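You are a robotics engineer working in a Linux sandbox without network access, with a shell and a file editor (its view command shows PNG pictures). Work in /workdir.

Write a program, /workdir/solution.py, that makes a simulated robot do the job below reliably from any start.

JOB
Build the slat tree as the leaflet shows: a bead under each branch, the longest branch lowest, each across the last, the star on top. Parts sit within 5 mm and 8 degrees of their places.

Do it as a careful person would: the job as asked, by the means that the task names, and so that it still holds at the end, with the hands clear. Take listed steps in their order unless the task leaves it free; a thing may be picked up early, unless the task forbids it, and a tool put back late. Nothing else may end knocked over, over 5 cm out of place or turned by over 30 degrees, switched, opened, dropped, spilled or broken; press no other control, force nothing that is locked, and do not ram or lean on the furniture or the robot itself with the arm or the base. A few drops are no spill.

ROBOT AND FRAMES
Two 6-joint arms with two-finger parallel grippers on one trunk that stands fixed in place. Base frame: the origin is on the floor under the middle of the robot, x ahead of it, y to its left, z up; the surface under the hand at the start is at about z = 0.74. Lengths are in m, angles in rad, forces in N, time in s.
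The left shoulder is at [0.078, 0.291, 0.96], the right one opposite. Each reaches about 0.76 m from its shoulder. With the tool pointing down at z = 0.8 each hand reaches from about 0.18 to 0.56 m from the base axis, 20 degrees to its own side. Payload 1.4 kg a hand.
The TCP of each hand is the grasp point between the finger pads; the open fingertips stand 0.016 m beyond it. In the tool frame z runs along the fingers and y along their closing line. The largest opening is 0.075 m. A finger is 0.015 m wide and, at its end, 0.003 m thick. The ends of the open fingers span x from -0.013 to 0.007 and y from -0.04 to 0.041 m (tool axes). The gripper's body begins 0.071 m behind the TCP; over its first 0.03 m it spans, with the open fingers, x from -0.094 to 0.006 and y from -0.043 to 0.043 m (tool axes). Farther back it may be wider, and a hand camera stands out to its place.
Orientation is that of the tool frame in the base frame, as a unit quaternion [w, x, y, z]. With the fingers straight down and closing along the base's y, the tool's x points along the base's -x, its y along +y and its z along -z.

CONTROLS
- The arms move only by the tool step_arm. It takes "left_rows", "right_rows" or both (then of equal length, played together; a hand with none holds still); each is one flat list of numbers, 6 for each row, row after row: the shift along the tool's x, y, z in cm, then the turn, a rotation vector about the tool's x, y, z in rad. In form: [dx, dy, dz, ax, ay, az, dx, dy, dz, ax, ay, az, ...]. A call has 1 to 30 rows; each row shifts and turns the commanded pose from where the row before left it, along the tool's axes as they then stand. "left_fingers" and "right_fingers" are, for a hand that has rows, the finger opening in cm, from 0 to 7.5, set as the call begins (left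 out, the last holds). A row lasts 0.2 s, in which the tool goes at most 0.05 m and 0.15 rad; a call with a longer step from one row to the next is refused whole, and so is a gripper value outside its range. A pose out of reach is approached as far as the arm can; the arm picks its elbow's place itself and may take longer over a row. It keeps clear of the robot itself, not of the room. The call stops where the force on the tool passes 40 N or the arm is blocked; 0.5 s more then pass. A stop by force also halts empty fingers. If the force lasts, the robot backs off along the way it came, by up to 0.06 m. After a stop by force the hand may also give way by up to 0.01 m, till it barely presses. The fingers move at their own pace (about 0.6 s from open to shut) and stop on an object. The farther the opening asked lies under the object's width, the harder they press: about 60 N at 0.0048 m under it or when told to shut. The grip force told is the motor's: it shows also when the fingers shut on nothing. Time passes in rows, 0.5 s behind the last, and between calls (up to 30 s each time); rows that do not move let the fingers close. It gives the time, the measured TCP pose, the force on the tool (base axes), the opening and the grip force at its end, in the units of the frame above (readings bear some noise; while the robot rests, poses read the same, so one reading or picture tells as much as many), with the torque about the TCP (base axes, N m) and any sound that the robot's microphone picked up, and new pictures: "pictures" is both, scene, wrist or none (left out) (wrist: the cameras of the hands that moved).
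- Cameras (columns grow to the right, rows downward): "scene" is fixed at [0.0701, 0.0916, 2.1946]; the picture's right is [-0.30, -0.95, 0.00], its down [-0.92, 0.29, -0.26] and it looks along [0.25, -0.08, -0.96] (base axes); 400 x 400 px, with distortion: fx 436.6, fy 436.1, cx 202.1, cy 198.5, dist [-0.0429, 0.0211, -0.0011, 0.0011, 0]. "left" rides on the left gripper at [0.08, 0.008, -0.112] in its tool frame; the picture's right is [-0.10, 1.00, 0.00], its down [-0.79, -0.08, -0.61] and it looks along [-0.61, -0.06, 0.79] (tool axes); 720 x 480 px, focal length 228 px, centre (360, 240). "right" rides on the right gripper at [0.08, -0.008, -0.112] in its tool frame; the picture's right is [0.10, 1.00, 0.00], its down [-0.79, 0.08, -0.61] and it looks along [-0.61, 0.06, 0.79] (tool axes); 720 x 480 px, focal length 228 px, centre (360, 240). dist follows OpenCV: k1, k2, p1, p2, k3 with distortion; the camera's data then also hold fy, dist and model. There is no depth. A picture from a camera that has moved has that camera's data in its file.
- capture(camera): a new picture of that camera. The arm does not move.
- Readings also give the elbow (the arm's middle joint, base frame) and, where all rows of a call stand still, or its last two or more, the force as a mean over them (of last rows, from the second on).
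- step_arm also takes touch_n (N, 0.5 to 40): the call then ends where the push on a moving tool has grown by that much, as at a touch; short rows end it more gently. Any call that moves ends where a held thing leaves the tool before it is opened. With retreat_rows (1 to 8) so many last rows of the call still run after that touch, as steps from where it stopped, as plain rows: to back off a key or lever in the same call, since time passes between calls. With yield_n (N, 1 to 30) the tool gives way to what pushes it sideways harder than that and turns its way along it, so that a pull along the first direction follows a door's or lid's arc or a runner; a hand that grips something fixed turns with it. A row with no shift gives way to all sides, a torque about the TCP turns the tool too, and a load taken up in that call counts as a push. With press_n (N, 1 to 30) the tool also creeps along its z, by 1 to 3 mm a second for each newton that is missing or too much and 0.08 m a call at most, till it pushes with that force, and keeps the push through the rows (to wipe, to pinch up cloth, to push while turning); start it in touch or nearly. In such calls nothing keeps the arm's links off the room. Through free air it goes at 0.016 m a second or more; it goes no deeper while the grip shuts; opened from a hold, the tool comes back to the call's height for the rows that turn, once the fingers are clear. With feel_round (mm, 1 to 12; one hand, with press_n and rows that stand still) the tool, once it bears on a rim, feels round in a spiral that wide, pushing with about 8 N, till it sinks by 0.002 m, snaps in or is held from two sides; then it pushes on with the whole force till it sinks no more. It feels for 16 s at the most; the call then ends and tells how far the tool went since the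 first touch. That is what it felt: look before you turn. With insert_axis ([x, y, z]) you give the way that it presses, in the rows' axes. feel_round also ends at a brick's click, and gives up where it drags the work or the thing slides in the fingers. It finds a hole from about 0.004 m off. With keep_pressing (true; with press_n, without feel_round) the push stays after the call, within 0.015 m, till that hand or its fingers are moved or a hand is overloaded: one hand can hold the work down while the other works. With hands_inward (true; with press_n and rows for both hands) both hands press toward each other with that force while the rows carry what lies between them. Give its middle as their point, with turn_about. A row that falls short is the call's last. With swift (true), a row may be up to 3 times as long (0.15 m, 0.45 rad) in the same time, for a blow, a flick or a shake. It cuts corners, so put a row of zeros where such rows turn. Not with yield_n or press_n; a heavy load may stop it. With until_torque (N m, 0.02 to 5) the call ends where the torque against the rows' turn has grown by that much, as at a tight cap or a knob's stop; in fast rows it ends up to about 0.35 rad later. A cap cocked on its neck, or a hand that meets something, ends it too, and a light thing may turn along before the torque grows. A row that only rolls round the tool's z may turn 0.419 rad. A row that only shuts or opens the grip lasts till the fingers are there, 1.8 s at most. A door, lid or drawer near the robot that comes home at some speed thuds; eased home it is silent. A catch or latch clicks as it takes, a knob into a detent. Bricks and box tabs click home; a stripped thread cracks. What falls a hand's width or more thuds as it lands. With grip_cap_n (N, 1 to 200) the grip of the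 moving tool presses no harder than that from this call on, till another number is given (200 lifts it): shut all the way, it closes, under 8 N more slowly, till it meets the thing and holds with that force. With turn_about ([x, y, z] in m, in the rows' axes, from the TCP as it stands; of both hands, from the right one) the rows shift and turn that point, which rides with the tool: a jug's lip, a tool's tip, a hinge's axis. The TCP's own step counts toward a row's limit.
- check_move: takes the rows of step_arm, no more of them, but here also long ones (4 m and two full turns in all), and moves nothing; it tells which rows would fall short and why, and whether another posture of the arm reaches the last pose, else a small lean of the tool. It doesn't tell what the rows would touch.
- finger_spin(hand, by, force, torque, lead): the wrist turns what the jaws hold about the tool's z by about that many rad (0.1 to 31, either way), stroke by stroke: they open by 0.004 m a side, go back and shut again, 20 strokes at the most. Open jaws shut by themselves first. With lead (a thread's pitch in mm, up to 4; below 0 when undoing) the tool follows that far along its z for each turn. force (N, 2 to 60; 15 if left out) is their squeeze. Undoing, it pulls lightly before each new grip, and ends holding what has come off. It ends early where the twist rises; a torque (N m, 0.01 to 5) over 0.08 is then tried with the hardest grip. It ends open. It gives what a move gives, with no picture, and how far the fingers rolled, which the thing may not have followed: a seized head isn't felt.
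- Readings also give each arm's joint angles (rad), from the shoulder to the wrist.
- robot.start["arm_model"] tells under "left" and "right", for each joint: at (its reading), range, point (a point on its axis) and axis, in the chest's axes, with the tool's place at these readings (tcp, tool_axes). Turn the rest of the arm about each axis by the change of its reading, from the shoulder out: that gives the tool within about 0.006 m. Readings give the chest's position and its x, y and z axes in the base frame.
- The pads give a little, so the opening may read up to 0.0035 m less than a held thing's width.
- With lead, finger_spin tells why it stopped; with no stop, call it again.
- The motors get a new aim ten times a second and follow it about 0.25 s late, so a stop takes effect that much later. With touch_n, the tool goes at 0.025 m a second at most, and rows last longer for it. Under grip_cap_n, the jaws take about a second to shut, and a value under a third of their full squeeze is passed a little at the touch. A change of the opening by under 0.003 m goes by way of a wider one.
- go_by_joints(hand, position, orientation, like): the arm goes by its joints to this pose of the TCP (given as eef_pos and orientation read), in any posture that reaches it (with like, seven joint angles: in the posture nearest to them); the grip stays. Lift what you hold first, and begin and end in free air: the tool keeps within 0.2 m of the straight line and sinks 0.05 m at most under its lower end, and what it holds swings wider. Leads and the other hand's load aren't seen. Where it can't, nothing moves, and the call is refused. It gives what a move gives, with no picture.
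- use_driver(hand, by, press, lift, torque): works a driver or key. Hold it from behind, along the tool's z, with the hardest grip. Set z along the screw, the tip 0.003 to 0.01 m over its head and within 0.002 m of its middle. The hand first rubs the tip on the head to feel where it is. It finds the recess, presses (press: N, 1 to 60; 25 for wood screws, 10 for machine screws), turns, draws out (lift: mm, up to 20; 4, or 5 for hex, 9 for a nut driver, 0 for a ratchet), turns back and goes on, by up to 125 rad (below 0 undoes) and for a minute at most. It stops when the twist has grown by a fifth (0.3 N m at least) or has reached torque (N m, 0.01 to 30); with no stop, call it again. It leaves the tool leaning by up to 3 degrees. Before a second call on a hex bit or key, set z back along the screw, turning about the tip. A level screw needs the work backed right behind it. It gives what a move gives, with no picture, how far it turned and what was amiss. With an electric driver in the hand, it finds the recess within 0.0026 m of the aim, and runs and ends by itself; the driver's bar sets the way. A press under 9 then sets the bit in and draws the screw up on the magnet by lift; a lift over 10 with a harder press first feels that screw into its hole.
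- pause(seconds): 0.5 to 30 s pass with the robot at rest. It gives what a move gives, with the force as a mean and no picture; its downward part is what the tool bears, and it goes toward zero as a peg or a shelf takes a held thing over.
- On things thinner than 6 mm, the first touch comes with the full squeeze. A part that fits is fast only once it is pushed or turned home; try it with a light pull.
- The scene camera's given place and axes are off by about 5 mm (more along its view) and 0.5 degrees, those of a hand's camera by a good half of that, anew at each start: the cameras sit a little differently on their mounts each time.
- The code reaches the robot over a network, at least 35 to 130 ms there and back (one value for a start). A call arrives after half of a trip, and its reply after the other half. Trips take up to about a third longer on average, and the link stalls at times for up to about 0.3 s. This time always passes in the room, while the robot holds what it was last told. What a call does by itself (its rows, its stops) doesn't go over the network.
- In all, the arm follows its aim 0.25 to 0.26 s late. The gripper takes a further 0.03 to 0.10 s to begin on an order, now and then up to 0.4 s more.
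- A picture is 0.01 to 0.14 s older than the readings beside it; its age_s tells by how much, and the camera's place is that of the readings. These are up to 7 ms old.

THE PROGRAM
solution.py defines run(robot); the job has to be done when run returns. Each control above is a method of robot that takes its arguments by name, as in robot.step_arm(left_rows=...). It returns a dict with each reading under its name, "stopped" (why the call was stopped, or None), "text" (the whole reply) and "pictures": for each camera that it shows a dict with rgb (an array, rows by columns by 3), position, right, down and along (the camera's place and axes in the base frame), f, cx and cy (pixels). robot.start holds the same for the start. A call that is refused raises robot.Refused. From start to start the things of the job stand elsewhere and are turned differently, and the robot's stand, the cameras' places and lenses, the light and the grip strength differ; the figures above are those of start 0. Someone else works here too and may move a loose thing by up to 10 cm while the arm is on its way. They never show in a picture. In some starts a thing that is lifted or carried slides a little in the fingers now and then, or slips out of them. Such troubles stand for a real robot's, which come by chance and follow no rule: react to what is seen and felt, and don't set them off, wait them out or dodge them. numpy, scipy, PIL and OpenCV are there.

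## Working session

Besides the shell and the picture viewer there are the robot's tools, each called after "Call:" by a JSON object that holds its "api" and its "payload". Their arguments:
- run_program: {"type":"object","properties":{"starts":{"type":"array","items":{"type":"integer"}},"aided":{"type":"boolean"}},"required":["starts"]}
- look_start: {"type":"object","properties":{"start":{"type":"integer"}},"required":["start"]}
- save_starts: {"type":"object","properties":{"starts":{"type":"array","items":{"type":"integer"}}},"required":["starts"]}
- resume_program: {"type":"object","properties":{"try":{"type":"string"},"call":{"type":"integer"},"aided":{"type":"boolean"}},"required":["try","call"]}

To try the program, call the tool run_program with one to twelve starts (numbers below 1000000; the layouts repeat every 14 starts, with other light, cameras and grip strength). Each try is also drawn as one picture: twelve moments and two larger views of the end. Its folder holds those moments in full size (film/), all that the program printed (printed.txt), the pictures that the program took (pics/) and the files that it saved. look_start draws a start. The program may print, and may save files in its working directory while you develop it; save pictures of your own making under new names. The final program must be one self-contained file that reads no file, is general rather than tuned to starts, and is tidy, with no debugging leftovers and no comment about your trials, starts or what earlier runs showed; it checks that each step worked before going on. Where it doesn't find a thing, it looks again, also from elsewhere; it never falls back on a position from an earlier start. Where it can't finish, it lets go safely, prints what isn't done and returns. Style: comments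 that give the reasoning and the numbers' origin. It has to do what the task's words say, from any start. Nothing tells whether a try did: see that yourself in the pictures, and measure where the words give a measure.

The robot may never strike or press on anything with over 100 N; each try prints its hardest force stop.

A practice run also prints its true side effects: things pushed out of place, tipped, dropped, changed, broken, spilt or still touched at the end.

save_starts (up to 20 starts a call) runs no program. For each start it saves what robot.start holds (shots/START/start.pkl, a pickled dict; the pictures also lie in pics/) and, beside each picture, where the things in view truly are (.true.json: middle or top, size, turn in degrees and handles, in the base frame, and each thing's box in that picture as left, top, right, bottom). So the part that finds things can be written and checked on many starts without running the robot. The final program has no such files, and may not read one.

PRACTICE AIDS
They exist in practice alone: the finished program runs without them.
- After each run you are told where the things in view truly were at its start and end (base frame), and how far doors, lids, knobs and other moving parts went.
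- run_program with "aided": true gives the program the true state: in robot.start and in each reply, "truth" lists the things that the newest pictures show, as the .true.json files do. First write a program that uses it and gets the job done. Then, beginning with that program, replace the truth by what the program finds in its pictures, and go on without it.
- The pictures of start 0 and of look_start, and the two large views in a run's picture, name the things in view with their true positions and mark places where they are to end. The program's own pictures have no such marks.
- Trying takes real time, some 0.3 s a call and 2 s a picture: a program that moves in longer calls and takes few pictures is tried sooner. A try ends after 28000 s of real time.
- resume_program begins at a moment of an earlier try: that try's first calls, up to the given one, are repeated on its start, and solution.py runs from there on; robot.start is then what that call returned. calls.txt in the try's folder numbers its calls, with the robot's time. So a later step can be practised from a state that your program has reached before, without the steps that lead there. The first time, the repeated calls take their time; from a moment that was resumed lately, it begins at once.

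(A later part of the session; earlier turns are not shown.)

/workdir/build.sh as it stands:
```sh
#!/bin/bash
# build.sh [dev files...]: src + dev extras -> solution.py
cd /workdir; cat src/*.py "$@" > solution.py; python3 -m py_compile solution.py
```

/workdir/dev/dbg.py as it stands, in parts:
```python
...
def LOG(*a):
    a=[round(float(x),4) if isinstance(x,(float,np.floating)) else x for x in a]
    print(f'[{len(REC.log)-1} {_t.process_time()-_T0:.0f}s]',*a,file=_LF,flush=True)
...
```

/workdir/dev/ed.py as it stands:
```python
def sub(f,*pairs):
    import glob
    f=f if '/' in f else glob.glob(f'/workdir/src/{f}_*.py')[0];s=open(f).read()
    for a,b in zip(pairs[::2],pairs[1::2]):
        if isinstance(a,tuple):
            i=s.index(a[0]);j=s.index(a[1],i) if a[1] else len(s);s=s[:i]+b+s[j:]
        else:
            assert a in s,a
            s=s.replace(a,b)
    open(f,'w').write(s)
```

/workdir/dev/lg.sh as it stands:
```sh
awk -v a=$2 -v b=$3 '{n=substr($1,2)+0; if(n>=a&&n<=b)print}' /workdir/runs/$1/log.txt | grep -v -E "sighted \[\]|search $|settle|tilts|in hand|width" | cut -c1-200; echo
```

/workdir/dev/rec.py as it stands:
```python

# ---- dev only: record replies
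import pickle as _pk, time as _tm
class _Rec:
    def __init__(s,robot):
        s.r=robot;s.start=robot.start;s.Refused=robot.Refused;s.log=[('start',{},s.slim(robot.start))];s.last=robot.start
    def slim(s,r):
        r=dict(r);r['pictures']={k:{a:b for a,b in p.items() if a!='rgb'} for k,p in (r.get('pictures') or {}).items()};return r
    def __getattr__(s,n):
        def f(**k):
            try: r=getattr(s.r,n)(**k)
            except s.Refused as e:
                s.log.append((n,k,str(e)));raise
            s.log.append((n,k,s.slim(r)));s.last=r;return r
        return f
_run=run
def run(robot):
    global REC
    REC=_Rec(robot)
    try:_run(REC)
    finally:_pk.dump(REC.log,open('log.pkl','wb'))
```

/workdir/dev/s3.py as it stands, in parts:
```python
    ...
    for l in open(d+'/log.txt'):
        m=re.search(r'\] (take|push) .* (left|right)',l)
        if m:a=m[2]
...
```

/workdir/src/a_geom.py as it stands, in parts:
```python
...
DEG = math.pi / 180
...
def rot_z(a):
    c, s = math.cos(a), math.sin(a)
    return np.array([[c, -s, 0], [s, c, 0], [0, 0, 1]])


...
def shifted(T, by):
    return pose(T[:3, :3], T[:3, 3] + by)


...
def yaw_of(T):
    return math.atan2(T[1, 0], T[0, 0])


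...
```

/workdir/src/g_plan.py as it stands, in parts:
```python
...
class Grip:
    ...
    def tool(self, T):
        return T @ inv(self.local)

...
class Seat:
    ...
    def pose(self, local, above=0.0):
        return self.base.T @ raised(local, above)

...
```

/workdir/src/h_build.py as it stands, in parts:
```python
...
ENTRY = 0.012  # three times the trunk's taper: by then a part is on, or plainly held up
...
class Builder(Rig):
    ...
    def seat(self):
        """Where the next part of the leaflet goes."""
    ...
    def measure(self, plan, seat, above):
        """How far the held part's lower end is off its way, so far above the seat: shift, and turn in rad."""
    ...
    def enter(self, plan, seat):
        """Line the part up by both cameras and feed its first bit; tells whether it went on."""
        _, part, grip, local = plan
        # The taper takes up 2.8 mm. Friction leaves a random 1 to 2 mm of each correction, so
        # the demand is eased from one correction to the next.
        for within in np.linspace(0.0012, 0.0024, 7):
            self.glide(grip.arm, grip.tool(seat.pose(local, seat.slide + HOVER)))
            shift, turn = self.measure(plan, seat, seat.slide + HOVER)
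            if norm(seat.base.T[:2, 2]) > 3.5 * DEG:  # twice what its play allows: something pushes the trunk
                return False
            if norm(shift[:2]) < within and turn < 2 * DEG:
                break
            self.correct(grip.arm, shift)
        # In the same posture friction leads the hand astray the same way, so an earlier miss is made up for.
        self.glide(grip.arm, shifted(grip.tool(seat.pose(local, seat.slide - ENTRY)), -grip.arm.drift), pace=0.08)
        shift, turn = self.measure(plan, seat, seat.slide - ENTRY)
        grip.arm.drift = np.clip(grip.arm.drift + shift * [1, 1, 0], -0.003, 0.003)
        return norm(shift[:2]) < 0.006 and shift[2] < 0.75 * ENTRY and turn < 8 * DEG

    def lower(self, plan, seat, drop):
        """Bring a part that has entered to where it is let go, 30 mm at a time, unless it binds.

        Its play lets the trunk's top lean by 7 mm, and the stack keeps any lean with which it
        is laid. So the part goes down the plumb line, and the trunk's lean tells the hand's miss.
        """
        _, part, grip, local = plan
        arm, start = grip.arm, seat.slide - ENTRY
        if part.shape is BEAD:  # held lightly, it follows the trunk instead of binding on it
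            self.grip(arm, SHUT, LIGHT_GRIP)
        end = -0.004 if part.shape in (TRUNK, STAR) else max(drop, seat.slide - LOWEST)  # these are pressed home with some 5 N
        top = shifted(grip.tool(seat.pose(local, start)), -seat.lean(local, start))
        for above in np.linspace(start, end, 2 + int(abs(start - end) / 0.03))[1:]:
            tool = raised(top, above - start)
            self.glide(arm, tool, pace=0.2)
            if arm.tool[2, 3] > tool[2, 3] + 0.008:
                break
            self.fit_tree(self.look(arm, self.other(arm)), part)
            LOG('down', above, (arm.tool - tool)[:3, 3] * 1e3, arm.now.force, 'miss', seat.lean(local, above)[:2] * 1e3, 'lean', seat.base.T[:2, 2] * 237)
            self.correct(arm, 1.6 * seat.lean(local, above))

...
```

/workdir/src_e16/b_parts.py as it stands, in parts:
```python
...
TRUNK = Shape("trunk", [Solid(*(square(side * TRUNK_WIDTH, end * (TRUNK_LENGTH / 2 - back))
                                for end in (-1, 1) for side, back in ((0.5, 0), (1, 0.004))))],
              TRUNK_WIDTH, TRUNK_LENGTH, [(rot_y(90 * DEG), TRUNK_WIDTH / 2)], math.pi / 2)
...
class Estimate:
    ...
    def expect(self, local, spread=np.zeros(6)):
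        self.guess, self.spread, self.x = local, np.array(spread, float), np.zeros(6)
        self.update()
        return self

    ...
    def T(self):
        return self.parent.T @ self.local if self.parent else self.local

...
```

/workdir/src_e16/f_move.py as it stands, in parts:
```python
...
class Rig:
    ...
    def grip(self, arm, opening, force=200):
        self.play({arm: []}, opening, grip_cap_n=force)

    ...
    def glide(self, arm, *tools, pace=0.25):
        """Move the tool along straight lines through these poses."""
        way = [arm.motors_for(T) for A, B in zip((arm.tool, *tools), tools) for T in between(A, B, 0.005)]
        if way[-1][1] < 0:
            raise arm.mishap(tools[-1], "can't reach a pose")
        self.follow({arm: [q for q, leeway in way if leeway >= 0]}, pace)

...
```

```bash
cd /workdir/runs; grep -h -o "MISHAP.*" 02[45679]_start*/log.txt | sed -E 's/[0-9]+ mm //; s/left|right/X/g; s/row [0-9]+//' | cut -c1-90 | sort | uniq -c | sort -rn; grep -c "trunk did not go on" 02[4-9]_start*/log.txt | grep -v ':0'; ls -d 02[4-9]_start* | wc -l; bash ../dev/lg.sh 029_start12 75 90;  bash ../dev/lg.sh 029_start12 200 270
```

```text
     44 MISHAP no branch is to be seen
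     38 MISHAP the branch has slipped out
     18 MISHAP the branch is no longer where it was
     16 MISHAP there is no place to put the branch down
     14 MISHAP no bead is to be seen
      6 MISHAP the trunk has slipped out
      6 MISHAP the trunk did not go on
      6 MISHAP the bead has slipped out
      5 MISHAP the trunk is no longer where it was
      4 MISHAP the star has slipped out
      4 MISHAP the bead is no longer where it was
      3 MISHAP the branch did not go on
      3 MISHAP the X hand stopped in  (X hand): the held thing X the tool; the commanded pose is n
      3 MISHAP the X hand stopped in  (X hand): the force on the tool passed its limit at 57 N (th
      3 MISHAP the X hand stopped in  (X hand): the force on the tool passed its limit at 47 N (th
      3 MISHAP no hand gets at the bead
      2 MISHAP the stand is no longer where it was
      2 MISHAP the X hand stopped in  (X hand): the force on the tool passed its limit at 55 N (th
      2 MISHAP the X hand stopped in  (X hand): the force on the tool passed its limit at 49 N (th
      2 MISHAP the X hand stopped in  (X hand): the force on the tool passed its limit at 48 N (th
      2 MISHAP the X hand stopped in  (X hand): the force on the tool passed its limit at 40 N (th
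      2 MISHAP the X hand missed the star
      1 MISHAP the X hand stopped in  (X hand): the force on the tool passed its limit at 60 N (th
      1 MISHAP the X hand stopped in  (X hand): the force on the tool passed its limit at 58 N (th
      1 MISHAP the X hand stopped in  (X hand): the force on the tool passed its limit at 54 N (th
      1 MISHAP the X hand stopped in  (X hand): the force on the tool passed its limit at 52 N (th
      1 MISHAP the X hand stopped in  (X hand): the force on the tool passed its limit at 45 N (th
      1 MISHAP the X hand is held up
      1 MISHAP the X hand can't reach a pose
      1 MISHAP no star is to be seen
      1 MISHAP no hand gets at the branch
024_start31/log.txt:2
024_start39/log.txt:1
025_start40/log.txt:1
026_start40/log.txt:1
029_start12/log.txt:1
47
[77 21s] tree stand 0.61/351 d[-1.2  0.5  0.1] tilt 0.1/0 yaw 30.9/-61 z0.758 | trunk 0.96/320 d[-0.5  0.1  0.1] tilt 0.3/0 yaw 30.8/-59 z0.913
[77 21s] off 0.02 [-4.77 -2.85 -1.57] [-0.22  0.17 -0.06] [ 0.3 -0.5  3.7]
[79 21s] tree stand 0.59/419 d[-0.3 -0.1  0.3] tilt 0.1/0 yaw 30.8/-61 z0.758 | trunk 0.95/332 d[-0.4 -0.3  0. ] tilt 0.5/0 yaw 30.7/-59 z0.901
[79 21s] off 0.007 [-2.63 -1.01 -0.79] [-0.34  0.2  -0.08] [-4.7 -3.4  3.1]
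[81 21s] tree stand 0.57/404 d[-0.4  0.   0.4] tilt 0.0/0 yaw 30.6/-61 z0.758 | trunk 0.94/329 d[-0.4 -0.6  0.5] tilt 0.2/0 yaw 30.6/-59 z0.902
[81 21s] off 0.007 [ 0.98 -0.91  0.58] [-0.15 -0.06  0.03] [-5.8 -3.8  2.7]
[83 22s] tree stand 0.56/448 d[-1.6 -0.2  0.5] tilt 0.1/0 yaw 30.6/-60 z0.758 | trunk 0.93/331 d[-0.3 -0.5  0.9] tilt 0.6/1 yaw 30.5/-60 z0.889
[83 22s] off -0.012 [ 1.04 -0.36  6.86] [ 0.36 -0.31 -0.03] [-1.6 -2.7  6. ]
[85 22s] tree stand 0.58/559 d[-2.9 -1.1  0.6] tilt 0.2/0 yaw 30.6/-60 z0.758 | trunk 0.91/285 d[-2.2 -1.1  1.1] tilt 0.9/1 yaw 30.4/-60 z0.866
[85 22s] down -0.004 [ 1.63 -0.14  3.91] [-4.7 -4.3  5. ] miss [-0.29 -0.26] lean [-0.64 -0.57]
[86 22s] tree stand 0.59/559 d[-2.8 -1.1  0.6] tilt 0.2/0 yaw 30.6/-60 z0.758 | trunk 0.92/284 d[-2.1 -1.   1.1] tilt 0.9/1 yaw 30.4/-60 z0.866
[86 22s] off -0.028 [ 0.73  0.42 -0.01] [ 0.55 -0.38 -0.1 ] [-4.8 -3.9  4.2]
[87 23s] stand to [  0. -40.   0.] -48.0 4.8 1.7751
[90 23s] stand moved [ 2.52 -1.98  1.44] [ 4.1  6.5 -2. ]

[200 35s] tree stand 0.52/158 d[-1.9 -1.4  1.4] tilt 0.0/0 yaw -18.0/-109 z0.758 | trunk 0.91/269 d[-0.7  0.   1.6] tilt 0.3/0 yaw -18.1/-109 z0.866
[200 35s] STANDS 5 [-0.92  0.67]
[200 36s] push 158 mm branch left
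[203 36s] before branch 0.90/213 d[ 1.1 -0.9  0.1] tilt 0.0/0 yaw 89.6/-90 z0.75
[207 36s] tip down [ 1.16 -0.48  3.14] [-0.5 -0.5  5.2]
[208 36s] pulled [ 6.17 -0.91  5.3 ] [ 6.6 -1.2 -1.9] goal [559.06 323.62 750.3 ] 89.8852
[212 36s] sighted [('158 mm branch', 0.94, array([560.22, 322.41, 749.09])), ('158 mm branch', 0.91, array([559.36, 322.41, 750.33]))]
[216 37s] examined branch 0.72/473 d[-0.7 -1.1  2.2] tilt 0.0/0 yaw 90.3/-90 z0.75
[216 37s] admitted 158 mm branch True 3 [558.28 322.89 752.19] [0. 0. 1.]
[216 37s] take 158 mm branch left 28.0 2.5337
[219 37s] before branch 0.63/209 d[ 0.3 -3.3  1.8] tilt 0.0/0 yaw 90.2/-90 z0.75
[223 38s] held branch 0.00/0 d[-0.1 -1.5  0.6] tilt 0.6/1 yaw 90.8/-89 z0.786
[223 38s] put 158 mm branch 1.5879
[225 38s] held branch 0.00/0 d[ 1.  -1.6 -0.7] tilt 0.2/1 yaw 39.5/-140 z0.787
[230 38s] take 158 mm branch right 47.0 1.4284
[235 39s] before branch 0.91/66 d[-0.  -1.3 -0.1] tilt 0.0/0 yaw 39.1/-141 z0.75
[239 39s] held branch 0.00/0 d[-0.1  0.   0.9] tilt 0.9/1 yaw 39.4/-140 z0.777
[239 39s] mount 158 mm branch 0.334
[243 42s] MISHAP the right hand stopped in row 9 (right hand): the held thing left the tool; the commanded pose is now the measured one
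[244 42s] MISHAP the 158 mm branch has slipped out
[248 43s] sighted [('158 mm branch', 0.93, array([467.13, 245.63, 749.13])), ('158 mm branch', 0.89, array([465.78, 246.46, 751.07]))]
[253 44s] examined branch 0.85/475 d[-0.4 -0.2 -0.1] tilt 0.0/0 yaw 39.3/-141 z0.75
[253 44s] admitted 158 mm branch True 3 [466.65 245.83 749.87] [0. 0. 1.]
[253 44s] take 158 mm branch right 52.0 1.1885
[257 44s] before branch 0.92/64 d[0.8 0.7 0. ] tilt 0.0/0 yaw 39.4/-141 z0.75
[261 44s] held branch 0.00/0 d[-0.4  0.3  0.1] tilt 1.5/1 yaw 39.4/-141 z0.775
[261 44s] mount 158 mm branch 0.34
[270 48s] tree stand 0.91/49 d[0.5 0.8 0.2] tilt 0.0/0 yaw -18.0/-109 z0.758 | trunk 0.95/267 d[-0.3 -0.5  0.4] tilt 0.2/0 yaw -17.9/-109 z0.866 | branch 0.86/168 d[-0.6 -0.6 -0.5] tilt 0.9/1 yaw 71.8
[270 48s] off 0.02 [-1.14 -0.45  1.65] [ 1.01 -0.12 -0.23] [-10.7  -2.4  -4.2]
```

```bash
cd /workdir/dev; python3 - <<'E'
from ed import sub
sub('h','''        # In the same posture friction leads the hand astray the same way, so an earlier miss is made up for.
        self.glide(grip.arm, shifted(grip.tool(seat.pose(local, seat.slide - ENTRY)), -grip.arm.drift), pace=0.08)
''','''        # The stand is too heavy for the taper to turn it, so the trunk is twisted to and fro till it drops in.
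        turns = np.array([0, 4, -4, 0] if part.shape is TRUNK else [0]) * DEG
        way = [grip.tool(seat.pose(pose(rot_z(turn)) @ local, seat.slide - ENTRY)) for turn in turns]
        # In the same posture friction leads the hand astray the same way, so an earlier miss is made up for.
        self.glide(grip.arm, *(shifted(tool, -grip.arm.drift) for tool in way), pace=0.08)
''')
E
cat > yawerr.py <<'E'

# ---- dev only: wrong stand yaw
_ss=Builder.see_stand
def _see_stand(s):
    _ss(s);st=s.tree[0];q=[q for r in REC.log if isinstance(r[2],dict) for q in r[2].get('truth',[]) if q['name']=='log slice stand'][-1]
    e=math.remainder(yaw_of(st.T)-q['yaw']*DEG,math.pi/2);LOG('yaw err',e/DEG)
    st.expect(pose(rot_z(q['yaw']*DEG+math.copysign(3.5*DEG,e)),st.T[:3,3]))
Builder.see_stand=_see_stand
_step0=Builder.step
def _sstep(s):
    if len(s.tree)==2:raise RuntimeError('short')
    return _step0(s)
Builder.step=_sstep
E
cd ..; ./build.sh dev/dbg.py dev/yawerr.py dev/rec.py
```

```text
(no output)
```

Call:
{"api": "run_program", "payload": {"starts": [12,31,39,40,7,8], "aided": true}}

```text
start 12: the program ran to its end; ended at 205 s after 94 calls; force stops 0; side effects: none; picture: runs/030_start12/film.png
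truly, at the start (base frame, m): log slice stand middle [0.548, 0.033, 0.758], turned -61.0 degrees; square tree trunk middle [0.517, -0.315, 0.749], turned -83.0 degrees; tree bead middle [0.605, -0.376, 0.752], turned 1.0 degrees; tree branch middle [0.495, 0.285, 0.75], turned -90.0 degrees; tree bead middle [0.478, -0.178, 0.748], turned -127.0 degrees; tree branch middle [0.607, 0.325, 0.75], turned -90.0 degrees; tree bead middle [0.391, -0.392, 0.752], turned 174.0 degrees; tree branch middle [0.375, 0.268, 0.75], turned -94.0 degrees; tree bead middle [0.387, -0.103, 0.748], turned 92.0 degrees; tree branch middle [0.388, 0.118, 0.746], turned 157.0 degrees; tree bead middle [0.496, -0.09, 0.748], turned -27.0 degrees; tree branch middle [0.432, 0.008, 0.746], turned -86.0 degrees; tree bead middle [0.387, -0.18, 0.748], turned 28.0 degrees; tree branch middle [0.379, 0.486, 0.746], turned 144.0 degrees; tree bead middle [0.669, -0.101, 0.748], turned 13.0 degrees; tree branch middle [0.551, 0.22, 0.75], turned 169.0 degrees
truly, at the end (base frame, m): log slice stand middle [0.546, 0.033, 0.758], turned -60.0 degrees; square tree trunk middle [0.546, 0.033, 0.866], turned -60.0 degrees; tree bead middle [0.605, -0.376, 0.752], turned 1.0 degrees; tree branch middle [0.495, 0.285, 0.75], turned -90.0 degrees; tree bead middle [0.478, -0.178, 0.748], turned -127.0 degrees; tree branch middle [0.607, 0.325, 0.75], turned -90.0 degrees; tree bead middle [0.391, -0.392, 0.752], turned 174.0 degrees; tree branch middle [0.375, 0.268, 0.75], turned -94.0 degrees; tree bead middle [0.387, -0.103, 0.748], turned 92.0 degrees; tree branch middle [0.388, 0.118, 0.746], turned 157.0 degrees; tree bead middle [0.496, -0.09, 0.748], turned -27.0 degrees; tree branch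 middle [0.432, 0.008, 0.746], turned -86.0 degrees; tree bead middle [0.439, -0.156, 0.748], turned 42.0 degrees; tree branch middle [0.379, 0.486, 0.746], turned 144.0 degrees; tree bead middle [0.669, -0.101, 0.748], turned 13.0 degrees; tree branch middle [0.551, 0.22, 0.75], turned 169.0 degrees
Trying again: the trunk did not go on
Giving up: RuntimeError('short')
Not mounted: bead, 180 mm branch, bead, 158 mm branch, bead, 136 mm branch, bead, 114 mm branch, bead, 92 mm branch, bead, 70 mm branch, bead, 48 mm branch, star

start 31: the program ran to its end; ended at 140 s after 59 calls; force stops 0; side effects: none; picture: runs/030_start31/film.png
truly, at the start (base frame, m): log slice stand middle [0.396, 0.017, 0.758], turned 97.0 degrees; square tree trunk middle [0.493, -0.316, 0.749], turned -86.0 degrees; tree bead middle [0.511, 0.019, 0.748], turned -87.0 degrees; tree branch middle [0.433, 0.302, 0.75], turned -85.0 degrees; tree bead middle [0.553, -0.189, 0.748], turned 58.0 degrees; tree branch middle [0.541, 0.351, 0.75], turned -85.0 degrees; tree bead middle [0.332, -0.149, 0.748], turned -31.0 degrees; tree branch middle [0.281, 0.035, 0.746], turned -85.0 degrees; tree bead middle [0.306, -0.092, 0.748], turned 21.0 degrees; tree branch middle [0.483, 0.366, 0.75], turned -85.0 degrees; tree bead middle [0.551, -0.112, 0.748], turned 139.0 degrees; tree branch middle [0.543, 0.226, 0.75], turned -152.0 degrees; tree bead middle [0.429, -0.099, 0.748], turned 151.0 degrees; tree branch middle [0.351, 0.4, 0.75], turned -158.0 degrees; tree bead middle [0.264, -0.286, 0.748], turned 47.0 degrees; tree branch middle [0.758, 0.25, 0.746], turned 5.0 degrees
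truly, at the end (base frame, m): log slice stand middle [0.398, 0.018, 0.758], turned 99.0 degrees; square tree trunk middle [0.399, 0.019, 0.867], turned -81.0 degrees; tree bead middle [0.511, 0.019, 0.748], turned -87.0 degrees; tree branch middle [0.433, 0.302, 0.75], turned -85.0 degrees; tree bead middle [0.553, -0.189, 0.748], turned 58.0 degrees; tree branch middle [0.541, 0.351, 0.75], turned -85.0 degrees; tree bead middle [0.332, -0.149, 0.748], turned -31.0 degrees; tree branch middle [0.281, 0.035, 0.746], turned -85.0 degrees; tree bead middle [0.306, -0.092, 0.748], turned 21.0 degrees; tree branch middle [0.483, 0.366, 0.75], turned -85.0 degrees; tree bead middle [0.551, -0.112, 0.748], turned 139.0 degrees; tree branch middle [0.543, 0.226, 0.75], turned -152.0 degrees; tree bead middle [0.429, -0.099, 0.748], turned 151.0 degrees; tree branch middle [0.351, 0.4, 0.75], turned -158.0 degrees; tree bead middle [0.264, -0.286, 0.748], turned 47.0 degrees; tree branch middle [0.758, 0.25, 0.746], turned 5.0 degrees
Giving up: RuntimeError('short')
Not mounted: bead, 180 mm branch, bead, 158 mm branch, bead, 136 mm branch, bead, 114 mm branch, bead, 92 mm branch, bead, 70 mm branch, bead, 48 mm branch, star

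start 39: the program ran to its end; ended at 138 s after 60 calls; force stops 0; side effects: none; picture: runs/030_start39/film.png
truly, at the start (base frame, m): log slice stand middle [0.386, -0.182, 0.758], turned 63.0 degrees; square tree trunk middle [0.395, -0.35, 0.749], turned -90.0 degrees; tree bead middle [0.264, -0.44, 0.752], turned 178.0 degrees; tree branch middle [0.296, -0.031, 0.746], turned -16.0 degrees; tree bead middle [0.324, -0.623, 0.748], turned -32.0 degrees; tree branch middle [0.507, 0.225, 0.75], turned -90.0 degrees; tree bead middle [0.554, -0.267, 0.748], turned 92.0 degrees; tree branch middle [0.283, 0.135, 0.75], turned -90.0 degrees; tree bead middle [0.245, -0.181, 0.748], turned -63.0 degrees; tree branch middle [0.617, 0.208, 0.746], turned -41.0 degrees; tree bead middle [0.218, -0.472, 0.748], turned 120.0 degrees; tree branch middle [0.532, -0.106, 0.746], turned 7.0 degrees; tree bead middle [0.253, -0.253, 0.748], turned 135.0 degrees; tree branch middle [0.335, 0.25, 0.75], turned 18.0 degrees; tree bead middle [0.512, -0.54, 0.752], turned -163.0 degrees; tree branch middle [0.212, 0.255, 0.746], turned 104.0 degrees
truly, at the end (base frame, m): log slice stand middle [0.387, -0.181, 0.758], turned 60.0 degrees; square tree trunk middle [0.387, -0.181, 0.866], turned -30.0 degrees; tree bead middle [0.264, -0.44, 0.752], turned 178.0 degrees; tree branch middle [0.296, -0.031, 0.746], turned -16.0 degrees; tree bead middle [0.324, -0.623, 0.748], turned -32.0 degrees; tree branch middle [0.507, 0.225, 0.75], turned -90.0 degrees; tree bead middle [0.554, -0.267, 0.748], turned 92.0 degrees; tree branch middle [0.283, 0.135, 0.75], turned -90.0 degrees; tree bead middle [0.245, -0.181, 0.748], turned -63.0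 degrees; tree branch middle [0.617, 0.208, 0.746], turned -41.0 degrees; tree bead middle [0.218, -0.472, 0.748], turned 120.0 degrees; tree branch middle [0.532, -0.106, 0.746], turned 7.0 degrees; tree bead middle [0.253, -0.253, 0.748], turned 135.0 degrees; tree branch middle [0.335, 0.25, 0.75], turned 18.0 degrees; tree bead middle [0.512, -0.54, 0.752], turned -163.0 degrees; tree branch middle [0.212, 0.255, 0.746], turned 104.0 degrees
Giving up: RuntimeError('short')
Not mounted: bead, 180 mm branch, bead, 158 mm branch, bead, 136 mm branch, bead, 114 mm branch, bead, 92 mm branch, bead, 70 mm branch, bead, 48 mm branch, star

start 40: the program ran to its end; ended at 211 s after 94 calls; force stops 0; side effects: none; picture: runs/030_start40/film.png
truly, at the start (base frame, m): log slice stand middle [0.548, 0.033, 0.758], turned -61.0 degrees; square tree trunk middle [0.517, -0.315, 0.749], turned -83.0 degrees; tree bead middle [0.605, -0.376, 0.752], turned 1.0 degrees; tree branch middle [0.495, 0.285, 0.75], turned -90.0 degrees; tree bead middle [0.478, -0.178, 0.748], turned -127.0 degrees; tree branch middle [0.607, 0.325, 0.75], turned -90.0 degrees; tree bead middle [0.391, -0.392, 0.752], turned 174.0 degrees; tree branch middle [0.375, 0.268, 0.75], turned -94.0 degrees; tree bead middle [0.387, -0.103, 0.748], turned 92.0 degrees; tree branch middle [0.388, 0.118, 0.746], turned 157.0 degrees; tree bead middle [0.496, -0.09, 0.748], turned -27.0 degrees; tree branch middle [0.432, 0.008, 0.746], turned -86.0 degrees; tree bead middle [0.387, -0.18, 0.748], turned 28.0 degrees; tree branch middle [0.379, 0.486, 0.746], turned 144.0 degrees; tree bead middle [0.669, -0.101, 0.748], turned 13.0 degrees; tree branch middle [0.551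, 0.22, 0.75], turned 169.0 degrees
truly, at the end (base frame, m): log slice stand middle [0.553, 0.037, 0.758], turned -58.0 degrees; square tree trunk middle [0.553, 0.037, 0.866], turned -56.0 degrees; tree bead middle [0.605, -0.376, 0.752], turned 1.0 degrees; tree branch middle [0.495, 0.285, 0.75], turned -90.0 degrees; tree bead middle [0.478, -0.178, 0.748], turned -127.0 degrees; tree branch middle [0.607, 0.325, 0.75], turned -90.0 degrees; tree bead middle [0.391, -0.392, 0.752], turned 174.0 degrees; tree branch middle [0.375, 0.268, 0.75], turned -94.0 degrees; tree bead middle [0.387, -0.103, 0.748], turned 92.0 degrees; tree branch middle [0.388, 0.118, 0.746], turned 157.0 degrees; tree bead middle [0.496, -0.09, 0.748], turned -27.0 degrees; tree branch middle [0.432, 0.008, 0.746], turned -86.0 degrees; tree bead middle [0.387, -0.18, 0.748], turned 28.0 degrees; tree branch middle [0.379, 0.486, 0.746], turned 144.0 degrees; tree bead middle [0.669, -0.101, 0.748], turned 13.0 degrees; tree branch middle [0.551, 0.22, 0.75], turned 169.0 degrees
Trying again: the trunk did not go on
Giving up: RuntimeError('short')
Not mounted: bead, 180 mm branch, bead, 158 mm branch, bead, 136 mm branch, bead, 114 mm branch, bead, 92 mm branch, bead, 70 mm branch, bead, 48 mm branch, star

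start 7: the program ran to its end; ended at 248 s after 101 calls; force stops 0; side effects: none; picture: runs/030_start7/film.png
truly, at the start (base frame, m): log slice stand middle [0.355, 0.065, 0.758], turned 12.0 degrees; square tree trunk middle [0.445, -0.25, 0.749], turned -90.0 degrees; tree bead middle [0.691, -0.275, 0.748], turned -174.0 degrees; tree branch middle [0.397, 0.246, 0.75], turned 47.0 degrees; tree bead middle [0.301, -0.546, 0.748], turned 84.0 degrees; tree branch middle [0.555, 0.259, 0.75], turned 84.0 degrees; tree bead middle [0.405, -0.132, 0.748], turned 177.0 degrees; tree branch middle [0.536, 0.075, 0.746], turned -110.0 degrees; tree bead middle [0.597, -0.09, 0.748], turned 176.0 degrees; tree branch middle [0.497, 0.364, 0.75], turned -92.0 degrees; tree bead middle [0.269, -0.425, 0.748], turned 156.0 degrees; tree branch middle [0.493, 0.232, 0.75], turned -92.0 degrees; tree bead middle [0.266, -0.335, 0.748], turned 35.0 degrees; tree branch middle [0.369, 0.372, 0.75], turned -25.0 degrees; tree bead middle [0.322, -0.115, 0.748], turned 166.0 degrees; tree branch middle [0.75, 0.253, 0.746], turned 26.0 degrees
truly, at the end (base frame, m): log slice stand middle [0.354, 0.061, 0.758], turned 20.0 degrees; square tree trunk middle [0.352, 0.06, 0.867], turned 20.0 degrees; tree bead middle [0.691, -0.275, 0.748], turned -174.0 degrees; tree branch middle [0.397, 0.246, 0.75], turned 47.0 degrees; tree bead middle [0.301, -0.546, 0.748], turned 84.0 degrees; tree branch middle [0.555, 0.259, 0.75], turned 84.0 degrees; tree bead middle [0.405, -0.132, 0.748], turned 177.0 degrees; tree branch middle [0.536, 0.075, 0.746], turned -110.0 degrees; tree bead middle [0.597, -0.09, 0.748], turned 176.0 degrees; tree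 branch middle [0.497, 0.364, 0.75], turned -92.0 degrees; tree bead middle [0.269, -0.425, 0.748], turned 156.0 degrees; tree branch middle [0.493, 0.232, 0.75], turned -92.0 degrees; tree bead middle [0.266, -0.335, 0.748], turned 35.0 degrees; tree branch middle [0.369, 0.372, 0.75], turned -25.0 degrees; tree bead middle [0.322, -0.115, 0.748], turned 166.0 degrees; tree branch middle [0.75, 0.253, 0.746], turned 26.0 degrees
Trying again: the trunk did not go on
trunk: the right hand fell short of its way
Trying again: the trunk did not go on
Giving up: RuntimeError('short')
Not mounted: bead, 180 mm branch, bead, 158 mm branch, bead, 136 mm branch, bead, 114 mm branch, bead, 92 mm branch, bead, 70 mm branch, bead, 48 mm branch, star

start 8: the program ran to its end; ended at 170 s after 71 calls; force stops 0; side effects: none; picture: runs/030_start8/film.png
truly, at the start (base frame, m): log slice stand middle [0.461, -0.004, 0.758], turned -13.0 degrees; square tree trunk middle [0.495, -0.15, 0.749], turned -90.0 degrees; tree bead middle [0.346, -0.02, 0.748], turned 2.0 degrees; tree branch middle [0.669, 0.055, 0.746], turned 85.0 degrees; tree bead middle [0.502, -0.41, 0.748], turned -98.0 degrees; tree branch middle [0.607, 0.425, 0.75], turned -90.0 degrees; tree bead middle [0.35, -0.433, 0.748], turned 77.0 degrees; tree branch middle [0.345, 0.137, 0.746], turned -99.0 degrees; tree bead middle [0.738, -0.226, 0.748], turned 68.0 degrees; tree branch middle [0.581, 0.608, 0.746], turned -12.0 degrees; tree bead middle [0.482, -0.197, 0.752], turned 57.0 degrees; tree branch middle [0.601, 0.201, 0.746], turned -106.0 degrees; tree bead middle [0.313, -0.17, 0.748], turned 52.0 degrees; tree branch middle [0.318, 0.445, 0.746], turned -74.0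 degrees; tree bead middle [0.599, -0.041, 0.748], turned -106.0 degrees; tree branch middle [0.498, 0.195, 0.746], turned 72.0 degrees
truly, at the end (base frame, m): log slice stand middle [0.509, 0.039, 0.758], turned -12.0 degrees; square tree trunk middle [0.509, 0.039, 0.866], turned -101.0 degrees; tree bead middle [0.346, -0.02, 0.748], turned 2.0 degrees; tree branch middle [0.669, 0.055, 0.746], turned 85.0 degrees; tree bead middle [0.502, -0.41, 0.748], turned -98.0 degrees; tree branch middle [0.607, 0.425, 0.75], turned -90.0 degrees; tree bead middle [0.35, -0.433, 0.748], turned 77.0 degrees; tree branch middle [0.345, 0.137, 0.746], turned -99.0 degrees; tree bead middle [0.738, -0.226, 0.748], turned 68.0 degrees; tree branch middle [0.581, 0.608, 0.746], turned -12.0 degrees; tree bead middle [0.482, -0.197, 0.752], turned 57.0 degrees; tree branch middle [0.601, 0.201, 0.746], turned -106.0 degrees; tree bead middle [0.313, -0.17, 0.748], turned 52.0 degrees; tree branch middle [0.318, 0.445, 0.746], turned -74.0 degrees; tree bead middle [0.599, -0.041, 0.748], turned -106.0 degrees; tree branch middle [0.498, 0.195, 0.746], turned 72.0 degrees
Trying again: the stand is no longer where it was
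Giving up: RuntimeError('short')
Not mounted: bead, 180 mm branch, bead, 158 mm branch, bead, 136 mm branch, bead, 114 mm branch, bead, 92 mm branch, bead, 70 mm branch, bead, 48 mm branch, star
```

```bash
cd /workdir/runs; for s in 12 31 39 40 7 8; do echo == $s; grep -E -B2 -A4 "off -0.012" 030_start$s/log.txt | cut -c1-190 | grep -v "in hand"; grep -E "yaw err|take" 030_start$s/log.txt | tr '\n' ';'; echo; done
```

```text
== 12
[48 18s] off 0.007 [-0.77 -1.14 -2.2 ] [-0.26  0.12  0.04] [-0.2  1.1  2. ]
[51 18s] tree stand 0.63/310 d[0.3 1.4 0.7] tilt 0.1/0 yaw -57.9/-61 z0.758 | trunk 0.93/315 d[ 0.2 -2.2  0.7] tilt 1.0/1 yaw 31.7/-58 z0.886
[51 18s] off -0.012 [ 0.28 -3.91  3.55] [-0.62  0.73 -0.39] [-2.  -0.3  0.1]
[53 19s] tree stand 0.62/301 d[-0.5  0.6  0.6] tilt 0.0/0 yaw -57.9/-60 z0.758 | trunk 0.96/310 d[-0.1  0.9  0.8] tilt 1.5/2 yaw 32.1/-58 z0.878
[53 19s] off -0.028 [-0.29 -0.27 11.75] [-0.78  1.27  0.01] [-3.8 -4.6  6.6]
[54 19s] MISHAP the trunk did not go on
[55 19s] held trunk 0.00/0 d[1.4 0.6 2.2] tilt 0.9/2 yaw 32.2/-58 z0.907
--
[83 21s] off 0.007 [0.36 1.09 1.27] [ 0.14  0.17 -0.21] [-4.6 -3.7  1.4]
[86 21s] tree stand 0.56/471 d[ 0.5 -1.5  1. ] tilt 0.1/0 yaw -60.7/-60 z0.758 | trunk 0.92/323 d[ 0.5 -3.3  0.8] tilt 0.9/1 yaw 29.1/-61 z0.887
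[86 21s] off -0.012 [-0.05 -1.22  4.37] [ 0.68 -0.4  -0.17] [ 3.8  3.8 -1.4]
[88 21s] tree stand 0.60/553 d[-2.  -0.9  0.6] tilt 0.2/0 yaw -60.7/-60 z0.758 | trunk 0.93/283 d[-1.3 -1.1  0.8] tilt 0.3/0 yaw 29.8/-60 z0.866
[88 21s] down -0.004 [0.69 1.5  3.28] [-6.7 -5.1  5.7] miss [-0.21 -0.22] lean [-0.47 -0.48]
[89 21s] tree stand 0.59/551 d[-2.1 -0.7  0.5] tilt 0.2/0 yaw -60.7/-60 z0.758 | trunk 0.92/284 d[-1.3 -0.8  0.8] tilt 0.2/0 yaw 30.0/-60 z0.866
[89 21s] off -0.028 [ 1.02  0.16 -0.22] [0.12 0.05 0.69] [-6.2 -4.3  5.5]
[30 18s] yaw err 2.3791;[30 18s] take trunk right 0.0 2.2746;[63 19s] yaw err -0.9827;[69 20s] take trunk right -15.0 0.9232;
== 31
[47 19s] off 0.007 [-0.77  0.25 -1.38] [-0.15  0.46  0.37] [ 0.5 -0.6  3.2]
[50 19s] tree stand 0.50/704 d[-1.6 -1.7  0.3] tilt 0.3/0 yaw 99.7/99 z0.758 | trunk 0.89/226 d[-0.5 -0.9  0.5] tilt 0.2/1 yaw 9.2/-81 z0.882
[50 19s] off -0.012 [-0.09 -0.07 -0.37] [-0.04  0.37 -0.47] [ 0.4  1.6 -1.3]
[52 19s] tree stand 0.55/522 d[-2.3 -0.8  0.9] tilt 0.1/0 yaw 99.7/99 z0.758 | trunk 0.89/201 d[-0.4  0.1  1.2] tilt 1.2/2 yaw 9.7/-80 z0.866
[52 19s] down -0.004 [1.09 1.2  4.31] [-2.7 -3.2  8.3] miss [-0.04 -0.18] lean [-0.1 -0.4]
[53 19s] tree stand 0.54/522 d[-2.4 -0.8  0.9] tilt 0.1/0 yaw 99.7/99 z0.758 | trunk 0.88/202 d[-1.4 -0.8  1.2] tilt 1.1/2 yaw 9.7/-80 z0.866
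[53 19s] off -0.028 [ 0.72  0.46 -0.12] [ 0.63 -0.82 -0.01] [-3.7 -1.7  7.9]
[30 18s] yaw err 3.0684;[30 18s] take trunk right -15.0 1.4746;
== 39
[49 19s] off 0.007 [ 0.21  0.17 -0.14] [-0.07  0.12 -0.13] [-3.2  2.6  0. ]
[52 19s] tree stand 0.51/476 d[-0.2  1.6 -0.1] tilt 0.2/0 yaw 59.8/59 z0.758 | trunk 0.96/331 d[ 0.3 -0.6 -0.1] tilt 0.3/0 yaw 59.6/-30 z0.881
[52 19s] off -0.012 [ 0.22 -1.64 -1.47] [-0.09  0.23 -0.2 ] [-2.1  2.3  3. ]
[54 19s] tree stand 0.49/529 d[-0.2  1.5  0.3] tilt 0.1/0 yaw 59.8/60 z0.758 | trunk 0.95/303 d[-0.3  0.9  0.5] tilt 0.6/1 yaw 60.4/-30 z0.866
[54 19s] down -0.004 [0.14 1.37 3.93] [-1.6 -1.8  7.5] miss [-0.16  0.08] lean [-0.35  0.18]
[55 19s] tree stand 0.52/529 d[-0.2  2.   0.4] tilt 0.1/0 yaw 59.8/60 z0.758 | trunk 0.94/302 d[-0.5  1.4  0.6] tilt 0.6/1 yaw 60.6/-29 z0.866
[55 19s] off -0.028 [ 0.49 -0.51 -0.29] [-0.38 -0.29  0.73] [-2.3 -1.2  7.3]
[31 18s] yaw err -0.6846;[31 18s] take trunk right -15.0 1.0319;
== 40
[46 18s] off 0.007 [-0.73  1.13 -0.37] [-0.02  0.27  0.22] [-5.2 -4.   3.6]
[49 18s] tree stand 0.65/307 d[-0.4  0.7  1. ] tilt 0.0/0 yaw -57.7/-61 z0.758 | trunk 0.94/306 d[-0.5 -3.2 -2.1] tilt 0.9/1 yaw 31.6/-58 z0.887
[49 18s] off -0.012 [ 0.68 -4.25  1.48] [-0.71  0.53 -0.74] [ 2.7  2.6 -1.3]
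[51 18s] tree stand 0.63/298 d[-0.9  0.6  0.7] tilt 0.0/0 yaw -57.7/-60 z0.758 | trunk 0.94/309 d[-0.9  0.8  0.2] tilt 1.3/2 yaw 32.2/-58 z0.881
[51 18s] off -0.028 [-0.18 -0.17 14.  ] [-0.72  1.05 -0.1 ] [-2.4 -2.5  5.7]
[52 18s] MISHAP the trunk did not go on
[53 18s] held trunk 0.00/0 d[0.6 1.4 1. ] tilt 1.6/1 yaw 32.6/-58 z0.915
--
[81 20s] off 0.007 [0.07 0.19 1.22] [-0.15  0.15  0.01] [-6.1 -3.2  2.9]
[84 20s] tree stand 0.50/456 d[-1.  -0.5  0.4] tilt 0.3/0 yaw -55.8/-58 z0.758 | trunk 0.94/323 d[-0.4 -3.4  1. ] tilt 0.8/1 yaw 34.0/-56 z0.888
[84 20s] off -0.012 [ 1.09 -2.14  6.11] [ 0.09 -0.64 -0.2 ] [0.6 1.  1.1]
[86 20s] tree stand 0.61/551 d[-2.3 -1.3  1. ] tilt 0.2/0 yaw -55.8/-58 z0.758 | trunk 0.91/283 d[-1.  -1.1  1.5] tilt 0.2/0 yaw 34.6/-55 z0.866
[86 20s] down -0.004 [0.92 1.23 4.56] [-5.6 -4.1  5. ] miss [-0.35 -0.12] lean [-0.76 -0.26]
[87 20s] tree stand 0.61/551 d[-2.  -0.3  0.9] tilt 0.2/0 yaw -55.8/-58 z0.758 | trunk 0.90/283 d[-1.  -1.1  1.5] tilt 0.4/0 yaw 34.6/-55 z0.866
[87 20s] off -0.028 [ 0.64 -0.48  0.12] [ 0.22 -0.19  0.35] [-5.5 -4.9  5.9]
[30 17s] yaw err 2.3979;[30 17s] take trunk right 0.0 2.2638;[61 18s] yaw err 1.2525;[67 19s] take trunk right -15.0 0.9239;
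== 7
[43 19s] off 0.007 [ 0.95 -0.54 -2.35] [-0.31  0.06 -0.24] [ 0.  -1.5  2.7]
[46 19s] tree stand 0.70/319 d[0.7 0.3 0.1] tilt 0.1/0 yaw 15.5/12 z0.758 | trunk 0.93/227 d[ 0.7 -0.5 -0.5] tilt 1.1/1 yaw 105.8/15 z0.885
[46 19s] off -0.012 [ 0.45 -1.07  1.86] [-1.08 -0.17  0.36] [-7.8 -1.1  2.8]
[48 19s] tree stand 0.69/297 d[-0.9 -1.6  0.3] tilt 0.1/0 yaw 15.5/12 z0.758 | trunk 0.85/229 d[-1.6 -2.7 -0.5] tilt 1.7/2 yaw 109.2/16 z0.883
[48 19s] off -0.028 [ 0.5  -1.62 15.72] [-0.69 -1.61  3.68] [ 0.1 -1.7 12.4]
[49 19s] MISHAP the trunk did not go on
[50 19s] held trunk 0.00/0 d[-0.4 -0.1  0.2] tilt 4.0/1 yaw 105.5/14 z0.914
--
[67 21s] off 0.007 [ 0.57 -1.16 -2.41] [-0.37  0.06 -0.91] [ 5.1  4.5 -3. ]
[70 21s] tree stand 0.64/333 d[-0.8 -0.3 -0.6] tilt 0.1/0 yaw 19.0/15 z0.758 | trunk 0.88/272 d[ 1.1 -1.3 -0.7] tilt 1.9/2 yaw 108.4/18 z0.885
[70 21s] off -0.012 [ 1.65 -0.63  2.47] [-1.3  -1.18 -0.55] [-5.1 -1.1  1. ]
[73 21s] MISHAP the trunk did not go on
[74 21s] held trunk 0.00/0 d[-1.3  0.   0.4] tilt 3.9/4 yaw 109.0/17 z0.912
[78 21s] stand stand 0.00/0 d[2.6 0.8 0. ] tilt 0.0/0 yaw 18.8/18 z0.758
--
[90 22s] off 0.007 [-0.62  0.4  -0.43] [ 0.19  0.17 -0.36] [0.3 1.  2.3]
[93 22s] tree stand 0.73/273 d[ 1.3 -0.6 -0.2] tilt 0.1/0 yaw 21.6/19 z0.758 | trunk 0.86/229 d[ 1.9 -0.  -0.4] tilt 1.8/2 yaw 111.0/20 z0.882
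[93 23s] off -0.012 [ 1.01 -0.26 -0.64] [-1.33 -1.1  -0.55] [-5.3 -1.2  3. ]
[95 23s] tree stand 0.74/424 d[ 0.9 -0.2 -0. ] tilt 0.2/0 yaw 21.6/20 z0.758 | trunk 0.85/200 d[ 0.9 -0.8  0.1] tilt 0.6/1 yaw 112.2/21 z0.866
[95 23s] down -0.004 [-1.16 -0.38  4.1 ] [-3.2 -0.2  6.2] miss [-0.12  0.3 ] lean [-0.25  0.65]
[96 23s] tree stand 0.74/425 d[ 0.9 -0.  -0. ] tilt 0.2/0 yaw 21.6/20 z0.758 | trunk 0.85/199 d[ 0.9 -0.8  0.1] tilt 0.6/1 yaw 112.2/21 z0.866
[96 23s] off -0.028 [-0.05 -1.04 -0.39] [ 0.5  -0.43  0.68] [-2.  -0.5  7.1]
[30 18s] yaw err 0.1392;[30 18s] take trunk right -15.0 1.1462;[59 20s] yaw err 4.1547;[82 22s] yaw err 1.8119;
== 8
[59 20s] off 0.007 [-0.15  0.53  0.11] [-0.13  0.1  -0.02] [-3.4 -3.7  1.7]
[62 20s] tree stand 0.66/228 d[0.3 0.4 0.5] tilt 0.1/0 yaw -10.5/-12 z0.758 | trunk 0.92/232 d[ 0.1 -0.5  0. ] tilt 0.6/1 yaw -11.0/-101 z0.88
[62 20s] off -0.012 [ 0.59 -0.51 -3.01] [ 0.63  0.17 -0.54] [ 3.   3.5 -3.3]
[64 20s] tree stand 0.67/415 d[-0.   0.6 -0.1] tilt 0.0/0 yaw -10.5/-12 z0.758 | trunk 0.94/208 d[0.5 0.4 0.2] tilt 0.4/0 yaw -10.9/-101 z0.866
[64 20s] down -0.004 [-0.78  1.26  2.99] [-3.8 -5.5  6.2] miss [-0.07  0.04] lean [-0.15  0.09]
[65 20s] tree stand 0.67/417 d[-0.2  0.8 -0. ] tilt 0.0/0 yaw -10.5/-12 z0.758 | trunk 0.95/209 d[0.6 0.6 0.2] tilt 0.3/0 yaw -10.8/-101 z0.866
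[65 20s] off -0.028 [ 1.17  0.3  -0.29] [-0.26 -0.17 -0.27] [-3.8 -5.4  6.8]
[30 18s] yaw err 3.2237;[30 18s] take trunk right 0.0 1.6447;[51 19s] yaw err 0.9858;
```

```bash
cd /workdir/dev; python3 - <<'E'
from ed import sub
sub('h',("        # The stand is too heavy for the taper","        shift, turn = self.measure(plan, seat, seat.slide - ENTRY)"),'''        # In the same posture friction leads the hand astray the same way, so an earlier miss is made up for.
        self.glide(grip.arm, shifted(grip.tool(seat.pose(local, seat.slide - ENTRY)), -grip.arm.drift), pace=0.08)
''',
'''        top = shifted(grip.tool(seat.pose(local, start))''','''        if part.shape is TRUNK:  # twisted against the heavy stand it would jam; wiggled, it sinks at each reversal
            wiggle = zip(np.array([4, -4, 4, -4, 3, -2]) * DEG, np.linspace(start, end, 6))
            self.glide(arm, *(grip.tool(seat.pose(pose(rot_z(turn)) @ local, above)) for turn, above in wiggle), pace=0.15)
        top = shifted(grip.tool(seat.pose(local, start))''')
E
cd ..; ./build.sh dev/dbg.py dev/yawerr.py dev/rec.py
```

```text
(no output)
```

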